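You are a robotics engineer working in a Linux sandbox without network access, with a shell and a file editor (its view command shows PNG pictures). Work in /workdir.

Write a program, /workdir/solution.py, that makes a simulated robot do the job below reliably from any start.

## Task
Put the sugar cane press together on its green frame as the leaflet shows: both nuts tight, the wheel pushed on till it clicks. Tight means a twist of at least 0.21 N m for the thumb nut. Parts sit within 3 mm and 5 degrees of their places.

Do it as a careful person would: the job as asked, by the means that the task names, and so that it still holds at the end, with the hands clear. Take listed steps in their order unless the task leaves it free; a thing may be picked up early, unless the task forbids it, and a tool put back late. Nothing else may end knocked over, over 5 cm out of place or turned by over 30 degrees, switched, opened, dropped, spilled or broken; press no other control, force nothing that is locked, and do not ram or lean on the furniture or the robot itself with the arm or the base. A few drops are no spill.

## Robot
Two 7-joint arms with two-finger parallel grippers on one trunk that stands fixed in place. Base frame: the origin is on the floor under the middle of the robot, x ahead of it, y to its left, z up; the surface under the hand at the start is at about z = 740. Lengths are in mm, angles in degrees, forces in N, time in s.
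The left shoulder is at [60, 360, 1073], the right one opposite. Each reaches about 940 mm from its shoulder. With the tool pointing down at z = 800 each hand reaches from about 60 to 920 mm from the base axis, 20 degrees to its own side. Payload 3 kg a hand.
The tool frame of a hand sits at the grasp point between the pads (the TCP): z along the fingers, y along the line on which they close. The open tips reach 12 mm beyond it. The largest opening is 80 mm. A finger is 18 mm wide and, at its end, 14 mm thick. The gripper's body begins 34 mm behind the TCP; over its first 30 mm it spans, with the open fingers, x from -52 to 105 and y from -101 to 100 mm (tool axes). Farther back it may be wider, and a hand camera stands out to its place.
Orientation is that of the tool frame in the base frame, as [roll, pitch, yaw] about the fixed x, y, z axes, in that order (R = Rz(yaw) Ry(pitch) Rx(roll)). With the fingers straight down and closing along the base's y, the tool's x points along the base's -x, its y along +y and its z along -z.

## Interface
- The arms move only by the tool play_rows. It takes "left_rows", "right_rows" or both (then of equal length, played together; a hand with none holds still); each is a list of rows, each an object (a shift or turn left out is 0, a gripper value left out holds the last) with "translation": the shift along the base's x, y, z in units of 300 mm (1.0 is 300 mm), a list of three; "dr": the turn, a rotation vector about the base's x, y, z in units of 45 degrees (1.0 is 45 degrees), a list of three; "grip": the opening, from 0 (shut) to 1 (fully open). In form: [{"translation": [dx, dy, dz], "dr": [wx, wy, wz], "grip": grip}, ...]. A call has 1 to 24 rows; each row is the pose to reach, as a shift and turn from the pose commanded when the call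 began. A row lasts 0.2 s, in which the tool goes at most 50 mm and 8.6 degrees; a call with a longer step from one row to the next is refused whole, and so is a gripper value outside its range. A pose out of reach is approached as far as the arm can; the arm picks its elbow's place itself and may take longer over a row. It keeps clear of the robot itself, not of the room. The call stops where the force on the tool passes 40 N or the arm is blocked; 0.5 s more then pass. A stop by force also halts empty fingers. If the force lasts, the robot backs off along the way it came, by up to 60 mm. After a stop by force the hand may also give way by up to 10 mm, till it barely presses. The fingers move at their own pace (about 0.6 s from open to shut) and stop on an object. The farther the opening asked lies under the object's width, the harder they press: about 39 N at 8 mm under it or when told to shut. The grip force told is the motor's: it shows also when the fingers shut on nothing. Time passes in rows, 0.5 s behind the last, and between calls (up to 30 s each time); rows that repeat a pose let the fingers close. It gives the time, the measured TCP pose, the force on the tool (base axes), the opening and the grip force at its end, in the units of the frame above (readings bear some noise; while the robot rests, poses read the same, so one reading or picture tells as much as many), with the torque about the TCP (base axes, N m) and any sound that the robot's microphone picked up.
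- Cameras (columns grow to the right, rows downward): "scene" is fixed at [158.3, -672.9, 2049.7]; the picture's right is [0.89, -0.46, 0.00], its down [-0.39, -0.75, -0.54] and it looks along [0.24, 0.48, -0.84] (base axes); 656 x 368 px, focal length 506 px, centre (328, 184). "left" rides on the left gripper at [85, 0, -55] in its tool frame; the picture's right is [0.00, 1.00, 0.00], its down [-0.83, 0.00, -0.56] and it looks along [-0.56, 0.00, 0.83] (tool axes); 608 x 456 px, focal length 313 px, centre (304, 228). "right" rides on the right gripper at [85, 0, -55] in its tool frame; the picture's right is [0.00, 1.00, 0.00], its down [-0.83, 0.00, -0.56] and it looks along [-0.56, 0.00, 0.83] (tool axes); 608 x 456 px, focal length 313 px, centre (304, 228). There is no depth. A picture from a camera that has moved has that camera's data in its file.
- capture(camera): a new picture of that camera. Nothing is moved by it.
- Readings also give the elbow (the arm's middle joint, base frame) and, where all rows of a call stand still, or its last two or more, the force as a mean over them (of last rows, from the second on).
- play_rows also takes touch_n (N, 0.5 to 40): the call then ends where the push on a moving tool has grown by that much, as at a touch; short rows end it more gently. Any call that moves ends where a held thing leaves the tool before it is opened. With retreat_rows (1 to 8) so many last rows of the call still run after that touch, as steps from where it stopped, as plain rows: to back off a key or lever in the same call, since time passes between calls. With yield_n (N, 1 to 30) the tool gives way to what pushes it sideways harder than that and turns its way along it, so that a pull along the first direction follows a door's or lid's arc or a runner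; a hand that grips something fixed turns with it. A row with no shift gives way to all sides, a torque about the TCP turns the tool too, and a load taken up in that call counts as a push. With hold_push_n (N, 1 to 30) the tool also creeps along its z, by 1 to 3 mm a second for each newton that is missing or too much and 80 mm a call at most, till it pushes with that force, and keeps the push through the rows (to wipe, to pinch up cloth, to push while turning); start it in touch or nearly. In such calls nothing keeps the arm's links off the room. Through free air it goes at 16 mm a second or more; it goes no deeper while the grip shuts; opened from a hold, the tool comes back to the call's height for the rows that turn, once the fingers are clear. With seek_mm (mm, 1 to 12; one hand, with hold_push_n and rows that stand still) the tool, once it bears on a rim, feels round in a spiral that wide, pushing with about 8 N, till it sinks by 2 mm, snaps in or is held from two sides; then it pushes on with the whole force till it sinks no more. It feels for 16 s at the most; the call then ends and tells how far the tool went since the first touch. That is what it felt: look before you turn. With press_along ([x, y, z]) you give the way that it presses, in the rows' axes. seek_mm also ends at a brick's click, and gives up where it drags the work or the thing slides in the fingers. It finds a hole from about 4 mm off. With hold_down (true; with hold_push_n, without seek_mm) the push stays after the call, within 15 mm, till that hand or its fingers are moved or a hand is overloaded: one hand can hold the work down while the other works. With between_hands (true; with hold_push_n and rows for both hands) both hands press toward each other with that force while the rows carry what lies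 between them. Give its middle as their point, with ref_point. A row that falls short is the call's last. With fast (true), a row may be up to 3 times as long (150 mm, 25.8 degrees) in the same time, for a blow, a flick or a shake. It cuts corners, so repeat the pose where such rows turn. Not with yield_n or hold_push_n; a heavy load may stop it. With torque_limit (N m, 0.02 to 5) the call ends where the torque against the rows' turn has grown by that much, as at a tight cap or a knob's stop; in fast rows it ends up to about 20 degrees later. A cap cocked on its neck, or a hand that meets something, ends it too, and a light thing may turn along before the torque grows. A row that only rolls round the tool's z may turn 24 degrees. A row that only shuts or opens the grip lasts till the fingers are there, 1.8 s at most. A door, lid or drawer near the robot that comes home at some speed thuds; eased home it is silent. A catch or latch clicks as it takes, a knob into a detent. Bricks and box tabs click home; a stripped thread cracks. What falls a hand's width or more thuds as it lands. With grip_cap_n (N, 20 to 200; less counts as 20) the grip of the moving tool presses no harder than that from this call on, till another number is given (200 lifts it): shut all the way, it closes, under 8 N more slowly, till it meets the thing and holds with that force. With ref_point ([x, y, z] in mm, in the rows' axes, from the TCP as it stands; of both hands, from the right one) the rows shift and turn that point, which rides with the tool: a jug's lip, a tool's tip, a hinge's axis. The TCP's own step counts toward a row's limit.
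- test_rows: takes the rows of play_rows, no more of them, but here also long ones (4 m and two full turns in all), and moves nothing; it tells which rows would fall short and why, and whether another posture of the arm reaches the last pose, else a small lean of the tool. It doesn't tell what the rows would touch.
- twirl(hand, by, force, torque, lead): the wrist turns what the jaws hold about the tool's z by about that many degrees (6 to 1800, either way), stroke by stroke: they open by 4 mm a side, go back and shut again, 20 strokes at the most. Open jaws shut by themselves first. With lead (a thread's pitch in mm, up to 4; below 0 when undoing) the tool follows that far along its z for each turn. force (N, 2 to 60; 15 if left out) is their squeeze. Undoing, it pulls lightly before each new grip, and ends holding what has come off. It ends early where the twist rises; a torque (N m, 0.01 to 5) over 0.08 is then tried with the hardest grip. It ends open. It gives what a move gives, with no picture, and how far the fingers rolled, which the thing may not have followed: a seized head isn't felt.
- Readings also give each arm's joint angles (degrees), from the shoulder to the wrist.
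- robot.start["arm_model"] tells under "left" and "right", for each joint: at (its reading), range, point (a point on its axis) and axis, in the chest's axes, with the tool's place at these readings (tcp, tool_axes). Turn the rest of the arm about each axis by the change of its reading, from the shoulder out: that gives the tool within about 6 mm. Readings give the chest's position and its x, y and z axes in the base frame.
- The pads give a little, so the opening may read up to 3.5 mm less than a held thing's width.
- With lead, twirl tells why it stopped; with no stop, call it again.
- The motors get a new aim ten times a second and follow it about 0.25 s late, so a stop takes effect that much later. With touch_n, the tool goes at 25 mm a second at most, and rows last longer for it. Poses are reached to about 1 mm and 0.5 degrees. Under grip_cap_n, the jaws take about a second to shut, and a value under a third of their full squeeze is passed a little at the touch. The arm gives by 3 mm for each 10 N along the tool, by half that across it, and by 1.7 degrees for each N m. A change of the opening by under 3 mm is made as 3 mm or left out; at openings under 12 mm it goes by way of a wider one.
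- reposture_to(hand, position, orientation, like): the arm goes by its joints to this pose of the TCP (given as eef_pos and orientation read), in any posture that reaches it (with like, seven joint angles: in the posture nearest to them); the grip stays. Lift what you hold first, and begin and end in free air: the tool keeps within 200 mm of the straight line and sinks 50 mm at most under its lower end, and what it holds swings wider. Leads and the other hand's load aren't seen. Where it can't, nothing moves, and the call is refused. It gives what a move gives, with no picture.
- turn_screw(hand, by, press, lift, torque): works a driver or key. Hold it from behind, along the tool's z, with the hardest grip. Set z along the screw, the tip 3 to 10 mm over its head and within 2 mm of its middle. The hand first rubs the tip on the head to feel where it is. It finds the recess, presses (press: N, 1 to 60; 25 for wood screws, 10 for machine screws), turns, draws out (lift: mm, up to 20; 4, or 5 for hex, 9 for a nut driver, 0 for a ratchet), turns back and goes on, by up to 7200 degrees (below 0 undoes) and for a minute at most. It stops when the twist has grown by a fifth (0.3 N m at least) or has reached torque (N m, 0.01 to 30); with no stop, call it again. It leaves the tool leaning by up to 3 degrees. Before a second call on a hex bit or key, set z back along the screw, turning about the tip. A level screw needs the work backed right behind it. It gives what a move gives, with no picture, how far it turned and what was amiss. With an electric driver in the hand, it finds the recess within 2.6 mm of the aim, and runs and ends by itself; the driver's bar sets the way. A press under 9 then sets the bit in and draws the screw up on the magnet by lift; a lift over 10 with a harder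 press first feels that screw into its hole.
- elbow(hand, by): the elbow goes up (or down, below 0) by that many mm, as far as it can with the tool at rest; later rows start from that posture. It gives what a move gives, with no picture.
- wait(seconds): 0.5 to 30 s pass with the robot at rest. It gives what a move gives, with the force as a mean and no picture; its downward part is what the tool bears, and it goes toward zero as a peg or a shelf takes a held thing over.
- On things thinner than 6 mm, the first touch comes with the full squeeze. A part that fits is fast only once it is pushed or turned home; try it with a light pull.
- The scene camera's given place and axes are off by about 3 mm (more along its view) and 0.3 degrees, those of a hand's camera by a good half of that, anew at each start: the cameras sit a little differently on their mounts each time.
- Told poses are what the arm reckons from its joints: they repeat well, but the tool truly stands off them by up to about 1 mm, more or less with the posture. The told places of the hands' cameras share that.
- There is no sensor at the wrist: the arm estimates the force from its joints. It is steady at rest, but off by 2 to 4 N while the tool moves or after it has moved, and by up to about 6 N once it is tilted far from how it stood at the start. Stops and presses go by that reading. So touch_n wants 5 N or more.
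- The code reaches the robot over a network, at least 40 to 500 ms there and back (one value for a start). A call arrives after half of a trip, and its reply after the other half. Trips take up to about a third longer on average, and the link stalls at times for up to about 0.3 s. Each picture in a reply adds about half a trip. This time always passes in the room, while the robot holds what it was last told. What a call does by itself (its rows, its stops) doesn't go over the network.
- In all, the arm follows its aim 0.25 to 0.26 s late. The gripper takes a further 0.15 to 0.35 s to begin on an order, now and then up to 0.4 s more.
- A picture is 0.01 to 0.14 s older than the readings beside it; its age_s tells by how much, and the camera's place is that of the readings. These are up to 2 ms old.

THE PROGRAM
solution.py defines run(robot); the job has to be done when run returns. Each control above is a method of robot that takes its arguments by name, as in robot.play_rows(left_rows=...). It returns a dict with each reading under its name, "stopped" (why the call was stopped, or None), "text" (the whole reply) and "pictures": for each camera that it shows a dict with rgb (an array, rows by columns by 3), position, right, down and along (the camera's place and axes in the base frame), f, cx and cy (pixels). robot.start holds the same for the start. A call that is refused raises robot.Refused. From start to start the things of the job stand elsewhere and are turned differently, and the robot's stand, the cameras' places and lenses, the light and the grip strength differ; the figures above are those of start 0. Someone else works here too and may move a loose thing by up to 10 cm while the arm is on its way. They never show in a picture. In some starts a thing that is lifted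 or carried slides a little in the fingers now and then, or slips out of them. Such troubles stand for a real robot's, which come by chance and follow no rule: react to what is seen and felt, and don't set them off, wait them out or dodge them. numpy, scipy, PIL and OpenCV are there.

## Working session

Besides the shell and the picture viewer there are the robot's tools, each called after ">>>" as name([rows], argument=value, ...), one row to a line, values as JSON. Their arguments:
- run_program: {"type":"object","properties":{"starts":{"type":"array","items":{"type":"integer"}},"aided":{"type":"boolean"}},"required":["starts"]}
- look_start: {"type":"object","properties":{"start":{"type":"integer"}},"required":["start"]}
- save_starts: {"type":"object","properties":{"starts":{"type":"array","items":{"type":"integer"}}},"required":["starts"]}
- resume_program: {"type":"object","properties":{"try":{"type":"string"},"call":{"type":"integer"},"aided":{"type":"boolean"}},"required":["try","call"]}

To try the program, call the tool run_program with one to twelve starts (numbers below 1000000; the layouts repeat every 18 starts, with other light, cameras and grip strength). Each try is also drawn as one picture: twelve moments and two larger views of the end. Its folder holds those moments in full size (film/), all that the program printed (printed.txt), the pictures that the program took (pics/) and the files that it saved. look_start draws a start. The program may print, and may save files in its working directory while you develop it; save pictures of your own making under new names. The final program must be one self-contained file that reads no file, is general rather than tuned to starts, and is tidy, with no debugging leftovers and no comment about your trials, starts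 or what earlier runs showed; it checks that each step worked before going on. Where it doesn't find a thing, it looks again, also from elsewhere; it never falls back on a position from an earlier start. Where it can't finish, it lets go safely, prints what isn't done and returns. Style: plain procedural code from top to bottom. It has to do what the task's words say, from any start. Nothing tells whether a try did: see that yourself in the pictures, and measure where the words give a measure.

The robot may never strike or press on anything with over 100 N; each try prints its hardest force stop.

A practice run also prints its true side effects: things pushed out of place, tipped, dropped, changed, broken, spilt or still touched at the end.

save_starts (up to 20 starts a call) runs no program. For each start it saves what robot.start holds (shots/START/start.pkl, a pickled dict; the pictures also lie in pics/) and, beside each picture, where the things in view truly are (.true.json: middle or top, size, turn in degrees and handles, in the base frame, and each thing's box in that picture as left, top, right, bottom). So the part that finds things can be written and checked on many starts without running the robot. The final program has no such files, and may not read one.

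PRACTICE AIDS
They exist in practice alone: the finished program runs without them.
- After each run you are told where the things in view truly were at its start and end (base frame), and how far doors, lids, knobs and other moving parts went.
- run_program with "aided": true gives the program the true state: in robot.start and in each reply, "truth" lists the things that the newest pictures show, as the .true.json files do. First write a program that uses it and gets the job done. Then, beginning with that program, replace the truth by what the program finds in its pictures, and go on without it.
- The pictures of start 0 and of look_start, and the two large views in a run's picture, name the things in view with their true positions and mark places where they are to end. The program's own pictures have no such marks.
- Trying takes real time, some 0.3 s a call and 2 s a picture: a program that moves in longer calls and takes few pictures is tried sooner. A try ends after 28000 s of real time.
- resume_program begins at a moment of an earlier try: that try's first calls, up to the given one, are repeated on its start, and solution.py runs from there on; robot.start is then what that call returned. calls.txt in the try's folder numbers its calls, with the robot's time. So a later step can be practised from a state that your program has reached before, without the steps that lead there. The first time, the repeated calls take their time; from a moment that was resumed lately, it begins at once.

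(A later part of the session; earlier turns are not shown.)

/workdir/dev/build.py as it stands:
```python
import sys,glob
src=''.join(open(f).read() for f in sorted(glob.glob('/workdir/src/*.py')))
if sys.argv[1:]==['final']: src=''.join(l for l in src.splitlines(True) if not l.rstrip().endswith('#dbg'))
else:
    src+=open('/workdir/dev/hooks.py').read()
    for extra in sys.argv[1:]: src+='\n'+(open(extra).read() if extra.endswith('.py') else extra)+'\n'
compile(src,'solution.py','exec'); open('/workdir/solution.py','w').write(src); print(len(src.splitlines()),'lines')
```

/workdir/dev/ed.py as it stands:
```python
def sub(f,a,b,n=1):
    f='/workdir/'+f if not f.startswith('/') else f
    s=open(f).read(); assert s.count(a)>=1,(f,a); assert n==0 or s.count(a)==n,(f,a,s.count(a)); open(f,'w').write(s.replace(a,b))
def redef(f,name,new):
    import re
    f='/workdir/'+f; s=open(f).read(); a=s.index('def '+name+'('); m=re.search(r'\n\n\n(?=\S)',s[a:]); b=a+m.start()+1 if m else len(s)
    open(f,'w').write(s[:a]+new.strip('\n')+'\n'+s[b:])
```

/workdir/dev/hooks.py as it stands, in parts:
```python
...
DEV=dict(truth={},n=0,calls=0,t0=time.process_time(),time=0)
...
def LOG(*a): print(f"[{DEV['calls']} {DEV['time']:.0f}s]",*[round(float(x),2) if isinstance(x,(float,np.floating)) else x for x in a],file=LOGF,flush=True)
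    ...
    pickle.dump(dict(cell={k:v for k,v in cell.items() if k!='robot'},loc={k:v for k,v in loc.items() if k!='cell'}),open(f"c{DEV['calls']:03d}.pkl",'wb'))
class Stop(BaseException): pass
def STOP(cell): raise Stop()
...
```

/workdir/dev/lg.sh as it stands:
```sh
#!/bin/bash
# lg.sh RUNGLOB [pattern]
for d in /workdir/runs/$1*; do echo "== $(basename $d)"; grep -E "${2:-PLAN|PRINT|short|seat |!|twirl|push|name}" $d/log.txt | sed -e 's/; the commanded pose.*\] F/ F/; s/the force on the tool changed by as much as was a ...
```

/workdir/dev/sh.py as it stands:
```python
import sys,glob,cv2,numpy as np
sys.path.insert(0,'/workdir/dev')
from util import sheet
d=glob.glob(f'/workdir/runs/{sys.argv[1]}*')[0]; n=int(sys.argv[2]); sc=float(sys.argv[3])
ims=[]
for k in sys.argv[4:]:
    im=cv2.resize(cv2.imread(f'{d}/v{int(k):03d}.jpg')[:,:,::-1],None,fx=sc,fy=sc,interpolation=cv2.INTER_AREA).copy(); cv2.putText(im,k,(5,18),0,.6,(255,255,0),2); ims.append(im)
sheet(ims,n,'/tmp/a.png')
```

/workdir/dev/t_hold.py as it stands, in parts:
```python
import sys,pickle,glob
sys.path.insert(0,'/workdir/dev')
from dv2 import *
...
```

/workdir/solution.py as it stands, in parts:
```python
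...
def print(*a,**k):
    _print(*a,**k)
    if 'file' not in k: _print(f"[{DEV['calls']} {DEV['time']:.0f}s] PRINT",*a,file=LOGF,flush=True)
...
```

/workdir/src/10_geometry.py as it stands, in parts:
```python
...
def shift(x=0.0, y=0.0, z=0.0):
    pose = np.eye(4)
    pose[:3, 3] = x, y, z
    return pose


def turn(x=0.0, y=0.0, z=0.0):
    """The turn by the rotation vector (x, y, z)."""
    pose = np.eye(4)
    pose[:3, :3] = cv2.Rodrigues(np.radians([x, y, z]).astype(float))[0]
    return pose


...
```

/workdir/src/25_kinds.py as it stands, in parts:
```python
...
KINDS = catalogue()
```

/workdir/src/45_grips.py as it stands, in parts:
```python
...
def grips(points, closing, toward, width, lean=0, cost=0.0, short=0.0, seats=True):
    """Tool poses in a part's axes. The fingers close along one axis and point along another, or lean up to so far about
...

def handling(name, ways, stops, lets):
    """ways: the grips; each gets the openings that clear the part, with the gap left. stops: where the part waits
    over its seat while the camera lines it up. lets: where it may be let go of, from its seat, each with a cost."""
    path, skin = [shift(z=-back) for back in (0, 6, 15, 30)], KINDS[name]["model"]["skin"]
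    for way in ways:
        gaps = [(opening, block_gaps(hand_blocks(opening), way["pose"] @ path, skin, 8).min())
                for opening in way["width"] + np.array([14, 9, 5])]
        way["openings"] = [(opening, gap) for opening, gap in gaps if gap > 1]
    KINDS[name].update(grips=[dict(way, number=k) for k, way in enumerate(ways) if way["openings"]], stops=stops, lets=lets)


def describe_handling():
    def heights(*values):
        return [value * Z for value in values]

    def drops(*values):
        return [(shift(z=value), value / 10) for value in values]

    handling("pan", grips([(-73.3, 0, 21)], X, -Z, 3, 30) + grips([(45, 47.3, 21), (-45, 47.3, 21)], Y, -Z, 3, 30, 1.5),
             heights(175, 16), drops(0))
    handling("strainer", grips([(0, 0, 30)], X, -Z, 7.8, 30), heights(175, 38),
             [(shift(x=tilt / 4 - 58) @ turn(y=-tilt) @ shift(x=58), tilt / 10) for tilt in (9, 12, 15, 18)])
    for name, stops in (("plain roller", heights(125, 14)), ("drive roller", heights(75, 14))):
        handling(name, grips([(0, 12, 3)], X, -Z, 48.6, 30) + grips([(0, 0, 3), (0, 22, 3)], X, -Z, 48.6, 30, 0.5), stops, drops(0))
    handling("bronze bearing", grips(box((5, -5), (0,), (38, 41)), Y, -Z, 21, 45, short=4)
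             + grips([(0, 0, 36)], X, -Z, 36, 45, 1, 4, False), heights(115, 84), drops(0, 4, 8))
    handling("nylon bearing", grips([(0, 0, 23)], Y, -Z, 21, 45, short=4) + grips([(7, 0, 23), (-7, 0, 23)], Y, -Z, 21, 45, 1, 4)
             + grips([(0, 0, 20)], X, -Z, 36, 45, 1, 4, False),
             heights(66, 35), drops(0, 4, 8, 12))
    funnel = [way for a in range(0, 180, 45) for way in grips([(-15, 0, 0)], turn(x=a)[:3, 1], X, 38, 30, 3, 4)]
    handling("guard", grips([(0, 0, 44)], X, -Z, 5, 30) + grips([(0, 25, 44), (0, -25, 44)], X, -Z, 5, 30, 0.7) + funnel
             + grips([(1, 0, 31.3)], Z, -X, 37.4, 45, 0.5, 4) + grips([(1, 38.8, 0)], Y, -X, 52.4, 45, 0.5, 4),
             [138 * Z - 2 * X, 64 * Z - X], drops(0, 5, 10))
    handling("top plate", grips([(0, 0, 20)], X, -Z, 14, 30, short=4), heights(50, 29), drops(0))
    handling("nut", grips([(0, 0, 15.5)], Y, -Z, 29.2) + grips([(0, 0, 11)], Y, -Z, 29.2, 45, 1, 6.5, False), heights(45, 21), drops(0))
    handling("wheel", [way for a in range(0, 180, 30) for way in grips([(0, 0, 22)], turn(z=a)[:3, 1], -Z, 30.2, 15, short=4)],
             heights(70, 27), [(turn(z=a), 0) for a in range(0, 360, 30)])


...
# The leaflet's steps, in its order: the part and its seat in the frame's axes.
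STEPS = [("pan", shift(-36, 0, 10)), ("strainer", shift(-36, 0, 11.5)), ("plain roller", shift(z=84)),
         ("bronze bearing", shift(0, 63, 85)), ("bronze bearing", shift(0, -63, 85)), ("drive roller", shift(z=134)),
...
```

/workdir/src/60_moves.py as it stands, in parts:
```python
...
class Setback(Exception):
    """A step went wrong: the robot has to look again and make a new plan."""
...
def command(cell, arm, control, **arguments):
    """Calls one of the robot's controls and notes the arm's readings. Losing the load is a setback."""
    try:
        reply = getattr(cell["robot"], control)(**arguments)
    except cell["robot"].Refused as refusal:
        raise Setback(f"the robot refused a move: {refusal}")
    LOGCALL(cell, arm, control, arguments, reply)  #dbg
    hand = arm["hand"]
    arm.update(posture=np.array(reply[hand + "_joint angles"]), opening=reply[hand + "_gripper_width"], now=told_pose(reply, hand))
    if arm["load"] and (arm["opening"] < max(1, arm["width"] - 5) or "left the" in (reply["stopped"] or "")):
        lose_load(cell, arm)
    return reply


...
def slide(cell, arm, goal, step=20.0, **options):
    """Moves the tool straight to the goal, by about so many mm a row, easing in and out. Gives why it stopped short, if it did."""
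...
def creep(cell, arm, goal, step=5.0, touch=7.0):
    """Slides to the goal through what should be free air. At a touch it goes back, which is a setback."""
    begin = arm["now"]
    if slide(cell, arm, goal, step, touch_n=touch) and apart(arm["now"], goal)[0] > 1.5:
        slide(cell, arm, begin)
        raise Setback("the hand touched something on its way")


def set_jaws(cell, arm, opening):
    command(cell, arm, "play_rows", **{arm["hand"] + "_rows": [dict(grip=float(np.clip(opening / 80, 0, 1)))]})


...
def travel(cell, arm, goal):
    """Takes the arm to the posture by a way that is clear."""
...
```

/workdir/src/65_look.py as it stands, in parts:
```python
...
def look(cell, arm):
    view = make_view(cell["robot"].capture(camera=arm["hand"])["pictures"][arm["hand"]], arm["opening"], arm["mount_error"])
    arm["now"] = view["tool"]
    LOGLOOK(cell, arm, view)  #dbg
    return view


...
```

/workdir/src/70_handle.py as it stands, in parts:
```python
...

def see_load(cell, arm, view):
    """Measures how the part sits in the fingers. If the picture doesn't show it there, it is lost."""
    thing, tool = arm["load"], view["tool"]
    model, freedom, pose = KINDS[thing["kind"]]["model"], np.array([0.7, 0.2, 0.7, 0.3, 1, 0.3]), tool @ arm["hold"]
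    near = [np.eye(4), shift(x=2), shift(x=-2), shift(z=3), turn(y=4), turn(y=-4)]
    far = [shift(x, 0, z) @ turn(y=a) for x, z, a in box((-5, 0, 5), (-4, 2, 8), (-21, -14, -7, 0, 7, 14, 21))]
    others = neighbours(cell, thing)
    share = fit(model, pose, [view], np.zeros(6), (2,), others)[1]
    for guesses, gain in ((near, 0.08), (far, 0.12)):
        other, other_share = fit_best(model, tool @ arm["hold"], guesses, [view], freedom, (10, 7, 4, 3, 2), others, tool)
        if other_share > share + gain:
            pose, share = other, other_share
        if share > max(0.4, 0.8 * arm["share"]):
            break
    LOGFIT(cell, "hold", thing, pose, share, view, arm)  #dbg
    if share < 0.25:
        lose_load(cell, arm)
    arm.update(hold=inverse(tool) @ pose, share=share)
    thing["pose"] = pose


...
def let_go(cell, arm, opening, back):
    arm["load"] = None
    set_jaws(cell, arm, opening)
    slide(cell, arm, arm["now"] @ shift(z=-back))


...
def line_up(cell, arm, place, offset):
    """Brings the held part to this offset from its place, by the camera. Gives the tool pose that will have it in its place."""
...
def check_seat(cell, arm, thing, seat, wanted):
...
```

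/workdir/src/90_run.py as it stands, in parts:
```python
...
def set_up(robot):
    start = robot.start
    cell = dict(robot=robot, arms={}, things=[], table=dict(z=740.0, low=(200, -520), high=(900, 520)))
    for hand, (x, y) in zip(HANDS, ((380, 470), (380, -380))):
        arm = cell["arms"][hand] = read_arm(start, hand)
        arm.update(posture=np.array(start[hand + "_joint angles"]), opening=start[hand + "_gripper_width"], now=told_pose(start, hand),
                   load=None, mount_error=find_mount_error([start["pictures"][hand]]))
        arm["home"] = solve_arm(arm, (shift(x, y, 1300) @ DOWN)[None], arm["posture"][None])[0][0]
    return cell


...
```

```bash
cd /workdir && dev/lg.sh 016 "PRINT|short|!|twirl|push|name" 330 | grep -v "short -0.7"
```

```text
== 016_start1
[52 139s]  ! left {'touch_n': 7} row 6 (left hand): touch F [0.2, -0.5, -3.9] w 3.0 
[52 139s] short 1.01
[81 183s]  ! left {'touch_n': 7} row 13 (left hand): touch F [-4.1, -0.9, 1.4] w 7.9 
[81 183s] short 2.77
[237 468s]  ! refused reposture_to it found no way there; nothing moved
[257 509s]  ! left {'touch_n': 7} row 11 (left hand): touch F [-0.2, -1.0, -1.4] w 5.0 
[257 509s] short 41.36
[260 513s] PRINT Setback: the guard did not go in.
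[311 597s]  ! right {'touch_n': 7} row 6 (right hand): touch F [-0.6, 2.2, 1.8] w 28.1 
[311 597s] short 9.36
[312 626s]  ! twirl right {'by': 360, 'force': 20, 'torque': 0.35, 'lead': 2} None [] F [-0.6, 1.9, 0.5] w 44.2 time_s: 626.1
[312 626s] twirl ['chest position: [0.2, 0.0, 1072.9]', 'chest axes: [[1.0, 0.0, 0.0], [0.0, 1.0, 0.0], [0.0, 0.0, 1.0]]', 'fingers rolled: 360.0', 'strokes: 4'] 8.17
[313 626s] [{'name': 'thumb nut', 'centre': [489.0, 53.0, 927.0], 'size': [30.0, 29.0, 16.0], 'yaw': 59.0, 'tilt': 0, 'foot_top_z': [919.0, 935.0]}]
[314 656s]  ! twirl right {'by': 360, 'force': 20, 'torque': 0.35, 'lead': 2} None [] F [-1.0, 0.5, 0.4] w 44.2 time_s: 656.0
[314 656s] twirl ['chest position: [0.2, 0.0, 1072.9]', 'chest axes: [[1.0, 0.0, 0.0], [0.0, 1.0, 0.0], [0.0, 0.0, 1.0]]', 'fingers rolled: 360.0', 'strokes: 4'] 7.16
[315 656s] [{'name': 'thumb nut', 'centre': [489.0, 53.0, 926.0], 'size': [30.0, 29.0, 16.0], 'yaw': 59.0, 'tilt': 0, 'foot_top_z': [918.0, 934.0]}]
[316 709s]  ! twirl right {'by': 720, 'force': 20, 'torque': 0.35, 'lead': 2} None [] F [-0.1, 0.8, -1.7] w 44.2 time_s: 709.1
[316 709s] twirl ['chest position: [0.2, 0.0, 1072.9]', 'chest axes: [[1.0, 0.0, 0.0], [0.0, 1.0, 0.0], [0.0, 0.0, 1.0]]', 'fingers rolled: 720.0', 'strokes: 6'] 4.47
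[317 709s] [{'name': 'thumb nut', 'centre': [489.0, 53.0, 923.0], 'size': [30.0, 29.0, 16.0], 'yaw': 58.0, 'tilt': 0, 'foot_top_z': [915.0, 931.0]}]
[318 772s]  ! twirl right {'by': 1800, 'force': 20, 'torque': 0.35, 'lead': 2} the twist at the wrist rose to the torque asked for [] F [-2.8, 0.2, -0.5] w 43.6 time_s: 771.5
[318 772s] twirl ['chest axes: [[1.0, 0.0, 0.0], [0.0, 1.0, 0.0], [0.0, 0.0, 1.0]]', 'fingers rolled: 726.0', 'strokes: 7', 'stopped: the twist at the wrist rose to the torque asked for'] 1.97
[319 772s] [{'name': 'thumb nut', 'centre': [489.0, 53.0, 921.0], 'size': [30.0, 29.0, 16.0], 'yaw': 54.0, 'tilt': 0, 'foot_top_z': [913.0, 929.0]}]
[344 807s]  ! right {'touch_n': 7} row 5 (right hand): touch F [-0.8, 2.0, 0.0] w 29.2 
[344 807s] short 15.14
[345 827s]  ! twirl right {'by': 360, 'force': 20, 'torque': 0.35, 'lead': 2} None [] F [0.5, 0.5, -1.1] w 45.1 time_s: 826.6
[345 827s] twirl ['chest position: [0.2, 0.0, 1072.9]', 'chest axes: [[1.0, 0.0, 0.0], [0.0, 1.0, 0.0], [0.0, 0.0, 1.0]]', 'fingers rolled: 360.0', 'strokes: 3'] 13.94
[346 827s] [{'name': 'thumb nut', 'centre': [541.0, -73.0, 928.0], 'size': [30.0, 29.0, 16.0], 'yaw': 31.0, 'tilt': 0, 'foot_top_z': [920.0, 936.0]}]
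[347 856s]  ! twirl right {'by': 360, 'force': 20, 'torque': 0.35, 'lead': 2} None [] F [-0.3, 2.7, -0.6] w 45.1 time_s: 856.4
[347 856s] twirl ['chest position: [0.2, 0.0, 1072.9]', 'chest axes: [[1.0, 0.0, 0.0], [0.0, 1.0, 0.0], [0.0, 0.0, 1.0]]', 'fingers rolled: 360.0', 'strokes: 3'] 12.94
[348 856s] [{'name': 'thumb nut', 'centre': [541.0, -73.0, 927.0], 'size': [30.0, 29.0, 16.0], 'yaw': 32.0, 'tilt': 0, 'foot_top_z': [919.0, 935.0]}]
[349 909s]  ! twirl right {'by': 720, 'force': 20, 'torque': 0.35, 'lead': 2} None [] F [0.2, 1.9, -1.0] w 45.3 time_s: 909.3
[349 909s] twirl ['chest position: [0.2, 0.0, 1072.9]', 'chest axes: [[1.0, 0.0, 0.0], [0.0, 1.0, 0.0], [0.0, 0.0, 1.0]]', 'fingers rolled: 720.0', 'strokes: 5'] 10.24
[350 909s] [{'name': 'thumb nut', 'centre': [541.0, -73.0, 924.0], 'size': [30.0, 29.0, 16.0], 'yaw': 32.0, 'tilt': 0, 'foot_top_z': [916.0, 932.0]}]
[351 974s]  ! twirl right {'by': 1800, 'force': 20, 'torque': 0.35, 'lead': 2} None [] F [0.5, 0.8, -0.3] w 45.1 time_s: 974.4
[351 974s] twirl ['chest position: [0.2, 0.0, 1072.9]', 'chest axes: [[1.0, 0.0, 0.0], [0.0, 1.0, 0.0], [0.0, 0.0, 1.0]]', 'fingers rolled: 910.0', 'strokes: 6'] 7.64
[352 974s] [{'name': 'thumb nut', 'centre': [541.0, -73.0, 921.0], 'size': [30.0, 29.0, 16.0], 'yaw': -155.0, 'tilt': 0, 'foot_top_z': [913.0, 929.0]}]
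[380 1031s]  ! right {'hold_push_n': 12} None [] F [-1.3, -10.9, 3.8] w 29.7 time_s: 1030.7
[380 1031s] push ["right joints allow a turn about the tool's z of: [60.0, -260.0]", 'chest position: [0.1, -0.3, 1072.9]', 'chest axes: [[1.0, 0.0, 0.0001], [0.0, 1.0, 0.0003], [-0.0001, -0.0003, 1.0]]'] -0.02
[381 1031s] [{'name': 'hand wheel', 'centre': [517.0, -126.0, 878.0], 'size': [157.0, 152.0, 64.0], 'yaw': 0.0, 'tilt': 90, 'foot_top_z': [772.0, 984.0]}]
[382 1035s]  ! right {'hold_push_n': 20} None [] F [-2.3, -19.3, 8.1] w 29.7 time_s: 1034.8
[382 1035s] push ["right joints allow a turn about the tool's z of: [60.0, -260.0]", 'chest position: [0.0, -0.5, 1072.9]', 'chest axes: [[1.0, 0.0, 0.0002], [0.0, 1.0, 0.0005], [-0.0002, -0.0005, 1.0]]'] -0.73
[383 1035s] [{'name': 'hand wheel', 'centre': [517.0, -126.0, 878.0], 'size': [157.0, 152.0, 64.0], 'yaw': -1.0, 'tilt': 90, 'foot_top_z': [771.0, 984.0]}]
[384 1039s]  ! right {'hold_push_n': 30} None ['heard: snap'] F [-0.9, -26.9, 11.0] w 29.7 time_s: 1038.7
[384 1039s] push ['chest position: [-0.3, -0.5, 1073.0]', 'chest axes: [[1.0, 0.0, 0.0002], [0.0, 1.0, 0.0006], [-0.0002, -0.0006, 1.0]]', 'heard: snap'] -2.92
[385 1039s] [{'name': 'hand wheel', 'centre': [517.0, -125.0, 878.0], 'size': [157.0, 152.0, 64.0], 'yaw': -1.0, 'tilt': 91, 'foot_top_z': [772.0, 985.0]}]
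== 016_start6
[55 142s]  ! right {'touch_n': 7} row 13 (right hand): touch F [-0.9, -0.1, -1.0] w 8.1 
[55 142s] short 4.12
[58 149s] PRINT Setback: the strainer did not go in.
[64 163s]  ! right {'touch_n': 7} row 11 (right hand): touch F [0.2, -0.9, 0.1] w 8.1 
[64 163s] short 5.4
[67 170s] PRINT Setback: the strainer did not go in.
[73 185s]  ! right {'touch_n': 7} row 13 (right hand): touch F [1.2, -1.0, -1.3] w 8.1 
[73 185s] short 4.0
[167 372s]  ! left {'touch_n': 7} row 5 (left hand): touch F [0.2, 0.3, -4.3] w 47.0 
[167 372s] short 1.95
[176 397s] PRINT Setback: the nylon bearing is not where it was.
[196 439s]  ! left {'touch_n': 7} row 9 (left hand): touch F [0.1, 0.9, -0.3] w 20.4 
[196 439s] short 14.04
[199 443s] PRINT Setback: the nylon bearing did not go in.
[310 652s]  ! right {'touch_n': 7} row 6 (right hand): touch F [0.1, -0.6, -1.3] w 28.1 
[310 652s] short 8.02
[311 672s]  ! twirl right {'by': 360, 'force': 20, 'torque': 0.35, 'lead': 2} None [] F [-0.6, -1.3, -0.8] w 44.4 time_s: 671.9
[311 672s] twirl ['chest position: [-0.0, -0.1, 1073.1]', 'chest axes: [[1.0, 0.0, 0.0], [0.0, 1.0, 0.0], [0.0, 0.0, 1.0]]', 'fingers rolled: 360.0', 'strokes: 3'] 6.82
[312 672s] [{'name': 'thumb nut', 'centre': [489.0, 3.0, 927.0], 'size': [30.0, 29.0, 16.0], 'yaw': -132.0, 'tilt': 0, 'foot_top_z': [919.0, 935.0]}]
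[313 702s]  ! twirl right {'by': 360, 'force': 20, 'torque': 0.35, 'lead': 2} None [] F [0.4, 0.3, 0.8] w 44.4 time_s: 701.8
[313 702s] twirl ['chest position: [-0.0, -0.1, 1073.1]', 'chest axes: [[1.0, 0.0, 0.0], [0.0, 1.0, 0.0], [0.0, 0.0, 1.0]]', 'fingers rolled: 360.0', 'strokes: 3'] 5.82
[314 702s] [{'name': 'thumb nut', 'centre': [489.0, 3.0, 926.0], 'size': [30.0, 29.0, 16.0], 'yaw': -132.0, 'tilt': 0, 'foot_top_z': [918.0, 934.0]}]
[315 754s]  ! twirl right {'by': 720, 'force': 20, 'torque': 0.35, 'lead': 2} None [] F [-0.7, -0.1, -0.8] w 44.4 time_s: 754.4
[315 754s] twirl ['chest position: [-0.0, -0.1, 1073.1]', 'chest axes: [[1.0, 0.0, 0.0], [0.0, 1.0, 0.0], [0.0, 0.0, 1.0]]', 'fingers rolled: 720.0', 'strokes: 5'] 3.12
[316 754s] [{'name': 'thumb nut', 'centre': [489.0, 3.0, 923.0], 'size': [30.0, 29.0, 16.0], 'yaw': -133.0, 'tilt': 0, 'foot_top_z': [915.0, 931.0]}]
[317 820s]  ! twirl right {'by': 1800, 'force': 20, 'torque': 0.35, 'lead': 2} None [] F [0.9, -0.2, -1.7] w 44.0 time_s: 820.1
[317 820s] twirl ['chest position: [-0.0, -0.1, 1073.1]', 'chest axes: [[1.0, 0.0, 0.0], [0.0, 1.0, 0.0], [0.0, 0.0, 1.0]]', 'fingers rolled: 900.0', 'strokes: 6'] -0.08
[318 820s] [{'name': 'thumb nut', 'centre': [489.0, 3.0, 921.0], 'size': [30.0, 29.0, 16.0], 'yaw': -138.0, 'tilt': 0, 'foot_top_z': [913.0, 929.0]}]
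[340 864s]  ! right {'touch_n': 7} row 6 (right hand): touch F [-0.3, -0.6, -0.9] w 28.1 
[340 864s] short 7.73
[341 893s]  ! twirl right {'by': 360, 'force': 20, 'torque': 0.35, 'lead': 2} None [] F [-0.6, -0.9, -1.0] w 44.4 time_s: 893.0
[341 893s] twirl ['chest position: [-0.0, -0.1, 1073.1]', 'chest axes: [[1.0, 0.0, 0.0], [0.0, 1.0, 0.0], [0.0, 0.0, 1.0]]', 'fingers rolled: 360.0', 'strokes: 4'] 6.63
[342 893s] [{'name': 'thumb nut', 'centre': [489.0, 3.0, 921.0], 'size': [30.0, 29.0, 16.0], 'yaw': -138.0, 'tilt': 0, 'foot_top_z': [913.0, 929.0]}, {'name': 'thumb nut', 'centre': [541.0, -123.0, 927.0], 'size': [30.0, 29.0, 16.0], 'yaw': 59.0, 'tilt': 0, 'foot_top_z': [919.0, 935.0]}]
[343 924s]  ! twirl right {'by': 360, 'force': 20, 'torque': 0.35, 'lead': 2} None [] F [1.1, -1.5, -0.6] w 44.4 time_s: 923.8
[343 924s] twirl ['chest position: [-0.0, -0.1, 1073.1]', 'chest axes: [[1.0, 0.0, 0.0], [0.0, 1.0, 0.0], [0.0, 0.0, 1.0]]', 'fingers rolled: 360.0', 'strokes: 4'] 5.53
[344 924s] [{'name': 'thumb nut', 'centre': [489.0, 3.0, 921.0], 'size': [30.0, 29.0, 16.0], 'yaw': -138.0, 'tilt': 0, 'foot_top_z': [913.0, 929.0]}, {'name': 'thumb nut', 'centre': [541.0, -123.0, 926.0], 'size': [30.0, 29.0, 16.0], 'yaw': 60.0, 'tilt': 0, 'foot_top_z': [918.0, 934.0]}]
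[345 978s]  ! twirl right {'by': 720, 'force': 20, 'torque': 0.35, 'lead': 2} None [] F [1.0, -0.2, -1.9] w 44.4 time_s: 978.0
[345 978s] twirl ['chest position: [-0.0, -0.1, 1073.1]', 'chest axes: [[1.0, 0.0, 0.0], [0.0, 1.0, 0.0], [0.0, 0.0, 1.0]]', 'fingers rolled: 720.0', 'strokes: 6'] 2.43
[346 978s] [{'name': 'thumb nut', 'centre': [489.0, 3.0, 921.0], 'size': [30.0, 29.0, 16.0], 'yaw': -138.0, 'tilt': 0, 'foot_top_z': [913.0, 929.0]}, {'name': 'thumb nut', 'centre': [541.0, -123.0, 923.0], 'size': [30.0, 29.0, 16.0], 'yaw': 59.0, 'tilt': 0, 'foot_top_z': [915.0, 931.0]}]
[347 1051s]  ! twirl right {'by': 1800, 'force': 20, 'torque': 0.35, 'lead': 2} the twist at the wrist rose to the torque asked for [] F [-0.8, -0.8, -1.1] w 44.4 time_s: 1051.4
[347 1051s] twirl ['chest axes: [[1.0, 0.0, 0.0], [0.0, 1.0, 0.0], [0.0, 0.0, 1.0]]', 'fingers rolled: 739.0', 'strokes: 8', 'stopped: the twist at the wrist rose to the torque asked for'] 0.63
[348 1051s] [{'name': 'thumb nut', 'centre': [489.0, 3.0, 921.0], 'size': [30.0, 29.0, 16.0], 'yaw': -138.0, 'tilt': 0, 'foot_top_z': [913.0, 929.0]}, {'name': 'thumb nut', 'centre': [541.0, -123.0, 921.0], 'size': [30.0, 29.0, 16.0], 'yaw': 42.0, 'tilt': 0, 'foot_top_z': [913.0, 929.0]}]
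[373 1102s]  ! right {'touch_n': 7} row 10 (right hand): touch F [4.6, 1.1, -1.2] w 29.6 
[373 1102s] short 2.05
[374 1106s]  ! right {'hold_push_n': 12} None [] F [2.4, -8.1, 8.2] w 29.6 time_s: 1106.2
[374 1106s] push ["right joints allow a turn about the tool's z of: [90.0, -230.0]", 'chest position: [-0.2, -0.2, 1073.1]', 'chest axes: [[1.0, 0.0, 0.0002], [0.0, 1.0, 0.0001], [-0.0002, -0.0001, 1.0]]'] -2.35
[375 1106s] [{'name': 'hand wheel', 'centre': [516.0, -176.0, 878.0], 'size': [157.0, 152.0, 64.0], 'yaw': -64.0, 'tilt': 91, 'foot_top_z': [799.0, 957.0]}]
[376 1111s]  ! right {'hold_push_n': 20} None [] F [0.9, -16.4, 12.0] w 29.6 time_s: 1110.7
[376 1111s] push ["right joints allow a turn about the tool's z of: [90.0, -230.0]", 'chest position: [-0.3, -0.4, 1073.1]', 'chest axes: [[1.0, 0.0, 0.0003], [0.0, 1.0, 0.0003], [-0.0003, -0.0003, 1.0]]'] -3.15
[377 1111s] [{'name': 'hand wheel', 'centre': [516.0, -176.0, 878.0], 'size': [157.0, 152.0, 64.0], 'yaw': -52.0, 'tilt': 91, 'foot_top_z': [799.0, 957.0]}]
[378 1115s]  ! right {'hold_push_n': 30} None [] F [-1.0, -25.4, 16.5] w 29.6 time_s: 1115.2
[378 1115s] push ["right joints allow a turn about the tool's z of: [90.0, -230.0]", 'chest position: [-0.4, -0.6, 1073.1]', 'chest axes: [[1.0, 0.0, 0.0004], [0.0, 1.0, 0.0006], [-0.0004, -0.0006, 1.0]]'] -5.05
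[379 1115s] [{'name': 'hand wheel', 'centre': [517.0, -175.0, 878.0], 'size': [157.0, 152.0, 64.0], 'yaw': -31.0, 'tilt': 91, 'foot_top_z': [798.0, 958.0]}]
[380 1119s]  ! right {} None ['heard: snap'] F [4.4, -0.5, 0.1] w 43.7 
```

```bash
cd /workdir
sed -n '/^\[25[0-7] /p;/^\[33[6-9] /p;/^\[34[0-4] /p' runs/016_start1/log.txt | grep -v '!' | cut -c1-110; sed -n '/^\[18[6-9] /p;/^\[19[0-6] /p' runs/016_start6/log.txt | grep -v '!'| cut -c1-110; python dev/sh.py 016_start1 3 0.62 255 342 387 2>&1 | tail -1; ls runs/016_start1/v3[4-9]*.jpg runs/016_start1/v25*.jpg | sed 's#.*/##' | tr '\n' ' '
```

```text
[252 499s]   hold guard [-0. -0. -0.  0.  0. -0.] 0.59 true[-0.5  1.  -0.8] tilt1
[252 499s]    frame [ 0.4 -0.5  0.2] [ 0.  -0.1  0.6] 0.7
[255 504s]   hold guard [-0.1  0.1  0.4 -0.1  0.1  0. ] 0.72 true[ 0.1  0.7 -0. ] tilt0
[255 504s]    frame [ 0.1 -0.6 -0.1] [-0.1 -0.2  0.7] 0.67
[257 509s] short 41.36
[337 799s]   hold nut [ 0. -0.  0. -0.  0.  0.] 0.67 true[-0.3  0.5 -0.1] tilt1
[337 799s]    frame [ 0.9  0.8 -1. ] [ 0.1 -0.1  0.5] 0.53
[339 800s]   hold nut [ 0. -0. -0.  0.  0. -0.] 0.66 true[ 0.3  0.1 -0.2] tilt1
[339 800s]    frame [ 0.9  1.  -0.8] [ 0.  -0.1  0.5] 0.52
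[342 804s]   hold nut [ 0. -0.  0.  0. -0.  0.] 0.67 true[0.6 0.2 0.5] tilt1
[342 804s]    frame [ 0.9  0.9 -0.9] [ 0.  -0.2  0.6] 0.56
[344 807s] short 15.14
[186 424s]   hold nylon bearing [-0.2  0.1  0.4 -0.1  0.8  0. ] 0.61 true[ 0.9 -1.3  0. ] tilt0
[189 428s]   hold nylon bearing [ 0.3  0.   0.1  0.  -0.7 -0. ] 0.61 true[ 0.8 -0.4  0.2] tilt0
[189 428s]    frame [-0.8  0.9  0.1] [-0.   0.1 -0.3] 0.62
[191 430s]   hold nylon bearing [ 0. -0. -0. -0. -0.  0.] 0.57 true[ 1.4 -0.8  0. ] tilt0
[191 430s]    frame [-1.1  0.7  0.1] [-0.   0.1 -0.2] 0.62
[194 434s]   hold nylon bearing [-0. -0.  0.  0.  0.  0.] 0.58 true[ 1.6 -0.7 -0.2] tilt0
[194 434s]    frame [-0.8  0.8  0.1] [ 0.   0.1 -0.2] 0.62
[196 439s] short 14.04
TypeError: 'NoneType' object is not subscriptable
v252.jpg v255.jpg v342.jpg v355.jpg v359.jpg v361.jpg v365.jpg v368.jpg v370.jpg v373.jpg v375.jpg v377.jpg v388.jpg 
```

```bash
cd /workdir && python dev/sh.py 016_start1 3 0.68 255 342 355 373 377 388
```

```text
(no output)
```

View /tmp/a.png

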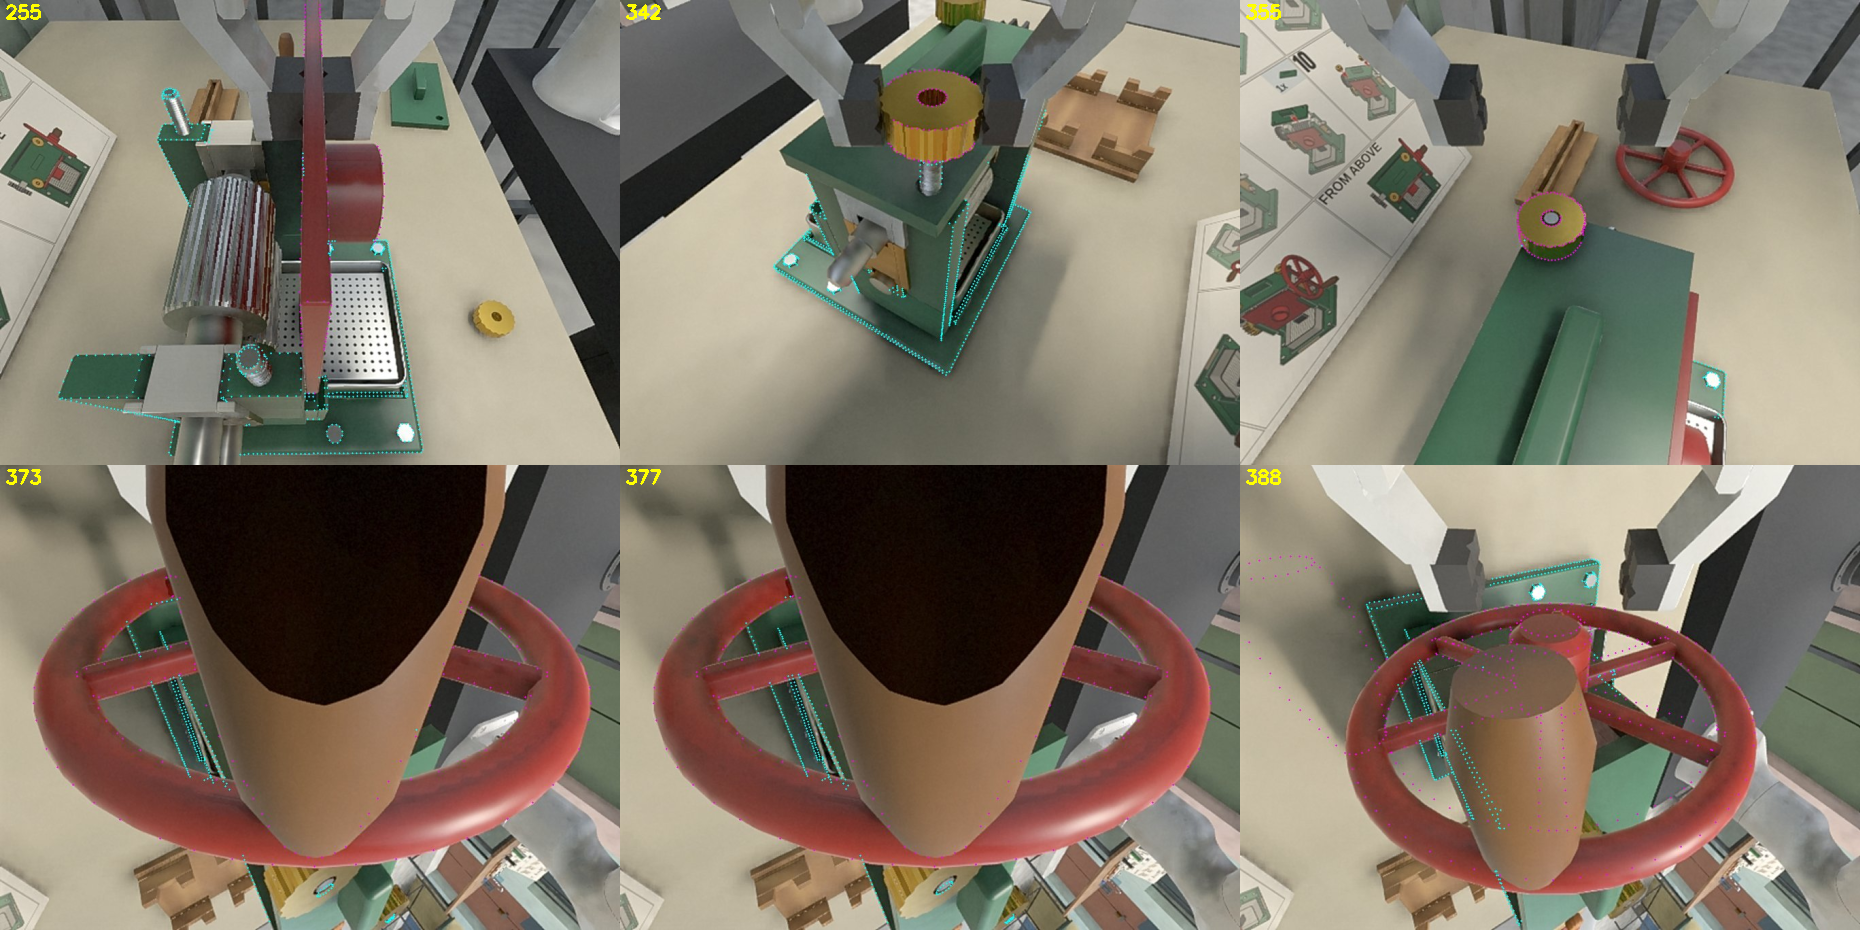

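```bash
cd /workdir && cat > dev/exp0.py <<'EOF'
import numpy as np
def show(tag,r,h):
    skip=('left','right','chest')
    print(tag,r[h+'_eef_pos'],r[h+'_orientation'],'F',r[h+'_force'],'T',r[h+'_wrist_torque'],'w',r[h+'_gripper_width'],[l for l in r['text'].split('\n') if not l.startswith(skip)])
EOF
cat dev/exp0.py > solution.py && cat >> solution.py <<'EOF'
def run(robot):
    h='right'; show('start',robot.start,h)
    r=robot.play_rows(right_rows=[{}]*10,hold_push_n=10,seek_mm=3,press_along=[0,0,-1]); show('seek',r,h); print([k for k in r if not k.startswith(('left','right'))])
    for k in range(6):
        r=robot.twirl(hand=h,by=1800,force=35,torque=0.35,lead=1.25); show('twirl',r,h)
        if r['stopped']: break
    nut=lambda: print([(t['centre'],t['yaw']) for t in robot.capture(camera=h)['truth'] if t['name']=='thumb nut' and t['centre'][0]>520])
    nut()
    r=robot.play_rows(right_rows=[dict(grip=0)]); show('grip',r,h)
    for k in range(8):
        r=robot.play_rows(right_rows=[dict(dr=[0,0,0.5/45*j]) for j in (1,2)]+[dict(dr=[0,0,1/45])]*2); print(r['right_orientation'][2],r['right_wrist_torque'][2],end=' | ')
    nut()
EOF
```

```text
(no output)
```

>>> resume_program(try="016_start1", call=344, aided=true)

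```text
start 1: the program ran to its end; ended at 968 s after 15 calls; force stops 2, the hardest at 40 N; side effects: cp nut1 is still touched; picture: runs/017_start1/film.png
truly, at the start (base frame, mm): juice pan middle [392.0, 219.0, 755.0], turned -15.0 degrees; strainer middle [379.0, 431.0, 758.0], turned 124.0 degrees; plain roller middle [553.0, 274.0, 776.0], turned -91.0 degrees; drive roller middle [631.0, 260.0, 776.0], turned -91.0 degrees; bronze bearing middle [662.0, 45.0, 764.0], turned 91.0 degrees; nylon bearing middle [571.0, -146.0, 755.0], turned 155.0 degrees; bronze bearing middle [317.0, -72.0, 764.0], turned -11.0 degrees; nylon bearing middle [331.0, -146.0, 755.0], turned 97.0 degrees; finger guard middle [677.0, -186.0, 753.0], turned 89.0 degrees; top plate middle [311.0, -362.0, 754.0], turned -97.0 degrees; thumb nut middle [609.0, 96.0, 748.0], turned 175.0 degrees; thumb nut middle [313.0, -17.0, 748.0], turned 77.0 degrees; hand wheel middle [468.0, -347.0, 772.0], turned -60.0 degrees; leaflet middle [817.0, -56.0, 873.0], turned -90.0 degrees; roller rest middle [592.0, 257.0, 759.0], turned -91.0 degrees; guard stand middle [605.0, -287.0, 754.0], turned -92.0 degrees
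truly, at the end (base frame, mm): juice pan middle [479.0, -11.0, 767.0], turned -90.0 degrees; strainer middle [475.0, -8.0, 778.0], turned 90.0 degrees; plain roller middle [515.0, 7.0, 825.0], turned 180.0 degrees; drive roller middle [515.0, -6.0, 877.0], turned -8.0 degrees; bronze bearing middle [515.0, 53.0, 851.0], turned -90.0 degrees; nylon bearing middle [515.0, -73.0, 890.0], turned -89.0 degrees; bronze bearing middle [515.0, -73.0, 851.0], turned 90.0 degrees; finger guard middle [458.0, 0.0, 869.0], turned -81.0 degrees; top plate middle [515.0, -9.0, 919.0], turned -90.0 degrees; thumb nut middle [489.0, 53.0, 924.0], turned 115.0 degrees; thumb nut middle [541.0, -73.0, 921.0], turned 27.0 degrees; hand wheel middle [468.0, -347.0, 772.0], turned -60.0 degrees; guard stand middle [605.0, -287.0, 754.0], turned -92.0 degrees; leaflet middle [817.0, -56.0, 873.0], turned -90.0 degrees; roller rest middle [592.0, 257.0, 759.0], turned -91.0 degrees
start [541.4, -73.9, 936.7] [179.9, 0.1, -59.9] F [0.5, 0.9, 1.4] T [-0.15, -0.03, -0.12] w 29.2 ['time_s: 773.4', 'stops so far: 2, the hardest at 40 N', "stopped in row 6 (right hand): the force on the tool changed by as much as was asked; the commanded pose now lies on the row's line, as far along as the tool got"]
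seek [541.4, -73.9, 936.7] [179.8, 0.1, -60.5] F [-4.6, 3.3, 9.2] T [0.08, -0.18, -0.21] w 29.2 ['time_s: 790.5', 'the right tool went since the first touch: [0.0, 0.0, 0.0]', 'stops so far: 2, the hardest at 40 N']
['stopped', 'text', 'time_s', 'the right tool went since the first touch', 'chest position', 'chest axes', 'stops so far', 'truth', 'pictures']
twirl [541.3, -73.0, 933.9] [-179.2, 0.3, 108.6] F [0.1, 2.5, -1.6] T [-0.27, -0.24, -0.01] w 45.1 ['time_s: 856.3', 'stops so far: 2, the hardest at 40 N', 'fingers rolled: 1090.0', 'strokes: 7']
twirl [541.0, -73.2, 930.5] [179.8, -0.4, 108.0] F [-0.5, 0.3, -1.2] T [-0.05, -0.23, -0.03] w 45.0 ['time_s: 919.3', 'stops so far: 2, the hardest at 40 N', 'fingers rolled: 900.0', 'strokes: 6']
twirl [541.1, -73.3, 930.3] [-180.0, 0.4, -86.4] F [-0.5, 0.9, -0.2] T [-0.05, -0.22, -0.07] w 45.1 ['time_s: 953.6', 'stops so far: 2, the hardest at 40 N', 'fingers rolled: 184.0', 'strokes: 4', 'stopped: the twist at the wrist rose to the torque asked for']
[([541.0, -73.0, 921.0], 21.0)]
grip [541.1, -73.3, 930.3] [-180.0, 0.4, -86.5] F [0.3, 1.6, -0.2] T [-0.07, -0.53, -0.18] w 28.1 ['time_s: 955.7', 'stops so far: 2, the hardest at 40 N']
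-86.0 -0.26 | -85.2 -0.41 | -84.4 -0.44 | -83.1 -0.44 | -82.2 -0.37 | -81.1 -0.39 | -80.1 -0.44 | -79.2 -0.42 | [([541.0, -73.0, 921.0], 27.0)]
```

```bash
cd /workdir
python - <<'EOF'
import sys; sys.path.insert(0,'/workdir/dev')
from ed import *
f='src/45_grips.py'
sub(f,'def handling(name, ways, stops, lets):','def handling(name, ways, stops, lets, slacks=(14, 9, 5)):')
sub(f,'way["width"] + np.array([14, 9, 5])','way["width"] + np.array(slacks)')
sub(f,'for tilt in (9, 12, 15, 18)])','for tilt in (9, 12, 15, 18)], (34, 14))')
sub(f,'("strainer", shift(-36, 0, 11.5))','("strainer", shift(-36, 0, 14.5))')
sub(f,'heights(175, 38)','heights(172, 35)')
sub(f,'heights(45, 21), drops(0))','heights(37, 13), drops(8))')
sub(f,'for a in range(0, 180, 30) for way in grips([(0, 0, 22)], turn(z=a)[:3, 1], -Z, 30.2, 15, short=4)],\n             heights(70, 27), [(turn(z=a), 0) for a in range(0, 360, 30)])',
 'for a in range(0, 180, 30) for way in grips([(0, 0, 22)], turn(z=a)[:3, 1], -Z, 30.2, 15, short=4)\n                       if way["pose"][0, 0] < 0.1], heights(70, 27), [(turn(z=a - 90), abs(a) / 200) for a in range(-150, 181, 30)])')
sub('src/60_moves.py','''    hand = arm["hand"]
    arm.update(''','''    hand = arm["hand"]
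    cell["clicks"] += any(sound in reply["text"] for sound in ("snap", "click"))
    arm.update(''')
sub('src/90_run.py','things=[], table','things=[], clicks=0, table')
redef('src/70_handle.py','fit_in','''
def feel_in(cell, arm, home, out):
    """Slides the held part in, giving way sideways if it catches. Gives how far it stays short of its place."""
    for options in (dict(touch_n=7), dict(touch_n=14, yield_n=4)):
        slide(cell, arm, shift(*-((arm["now"] - home)[:3, 3] @ out + 0.7) * out) @ arm["now"], 3, **options)
        short = (arm["now"] - home)[:3, 3] @ out
        LOG("short", short, (arm["now"] - home)[:3, 3])  #dbg
        if short < 4:
            break
    return short


def tighten(cell, arm, home):
    """Lets the nut settle on its stud and turns it down till it is tight. Tells whether the twist got there."""
    arm["load"] = None
    set_jaws(cell, arm, arm["width"] + 7)
    slide(cell, arm, home, 3, touch_n=7)
    for _ in range(6):
        reply = command(cell, arm, "twirl", hand=arm["hand"], by=1800, force=35, torque=NUT_TORQUE, lead=NUT_PITCH)
        if reply["stopped"]:
            return "torque" in reply["stopped"]
    return False


def click_on(cell, arm, out, clicks):
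    """Pushes the wheel straight on, harder each time, till there is one more click. Tells whether there was."""
    for push in (18, 30, 30):
        if cell["clicks"] == clicks:
            command(cell, arm, "play_rows", **{arm["hand"] + "_rows": [{}] * 15}, hold_push_n=push, press_along=list(-out))
    for _ in range(3):
        if cell["clicks"] == clicks and slide(cell, arm, shift(*-4 * out) @ arm["now"], 0.3):
            break
    return cell["clicks"] > clicks


def fit_in(cell, station, seat):
    """Brings the held part into its seat, makes it fast if it has to be, lets go of it and checks that it sits there."""
    arm, place, seat = station["arm"], station["place"] @ station["same"], cell["frame"]["pose"] @ seat
    thing, out = arm["load"], seat[:3, 2]
    stops = [seat[:3, :3] @ stop for stop in KINDS[thing["kind"]]["stops"]]
    travel(cell, arm, station["lifted"])
    home = line_up(cell, arm, place, stops[0])
    creep(cell, arm, shift(*stops[1]) @ home)
    home = line_up(cell, arm, place, stops[1])
    creep(cell, arm, shift(*stops[1] @ out * out) @ home) if abs(stops[1][0]) > 0.5 and thing["kind"] == "guard" else None
    clicks, fast = cell["clicks"], True
    if feel_in(cell, arm, home, out) > (9 if thing["kind"] == "nut" else 4):
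        for stop in stops[::-1]:
            slide(cell, arm, shift(*stop) @ home, 8)
        raise Setback(f"the {thing['kind']} did not go in")
    if thing["kind"] == "nut":
        fast = tighten(cell, arm, home)
        EXTRA(cell, arm)  #dbg
    if thing["kind"] == "wheel":
        fast = click_on(cell, arm, out, clicks)
    LOG("fast", fast)  #dbg
    let_go(cell, arm, station["opening"], 50)
    check_seat(cell, arm, thing, seat, place if thing["kind"] == "wheel" else seat @ station["same"])
''')
sub('src/70_handle.py','def see_load(','NUT_PITCH, NUT_TORQUE = 1.25, 0.45\n\n\ndef see_load(')
sub('dev/hooks.py','class Stop(','def EXTRA(cell,arm): pass\nclass Stop(')
sub('dev/hooks.py',"r['text'].split('\\n')[0][:400] if control=='twirl' or 'hold_push_n' in extra else '')","r.get('fingers rolled',''),r[h+'_eef_pos'] if control=='twirl' or 'hold_push_n' in extra else '')")
EOF
grep -n "guard" src/45_grips.py | head; grep -n "138 \* Z" src/45_grips.py
```

```text
49:    handling("guard", grips([(0, 0, 44)], X, -Z, 5, 30) + grips([(0, 25, 44), (0, -25, 44)], X, -Z, 5, 30, 0.7) + funnel
63:         ("nylon bearing", shift(0, 63, 133)), ("nylon bearing", shift(0, -63, 133)), ("guard", shift(-43.1, 0, 110)),
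51:             [138 * Z - 2 * X, 64 * Z - X], drops(0, 5, 10))
```

```bash
cd /workdir && python - <<'EOF'
import sys; sys.path.insert(0,'/workdir/dev')
from ed import *
f='src/70_handle.py'
sub(f,'''    creep(cell, arm, shift(*stops[1] @ out * out) @ home) if abs(stops[1][0]) > 0.5 and thing["kind"] == "guard" else None
''','')
sub(f,'''shift(*-((arm["now"] - home)[:3, 3] @ out + 0.7) * out) @ arm["now"], 3, **options)''','''shift(*-0.7 * out) @ home, 3, **options)''')
EOF
cat > /tmp/x.py <<'EOF'
def EXTRA(cell,arm):
    if DEV.get('did'): return
    DEV['did']=1
    for t in (0.6,0.8,1.0,1.4):
        command(cell,arm,'twirl',hand=arm['hand'],by=120,force=35,torque=t,lead=1.25); look(cell,arm)
        LOG('  nut',[(t['centre'],t['yaw']) for t in DEV['now'] if t['name']=='thumb nut' and t['centre'][2]>800])
EOF
python dev/build.py /tmp/x.py
```

```text
1569 lines
```

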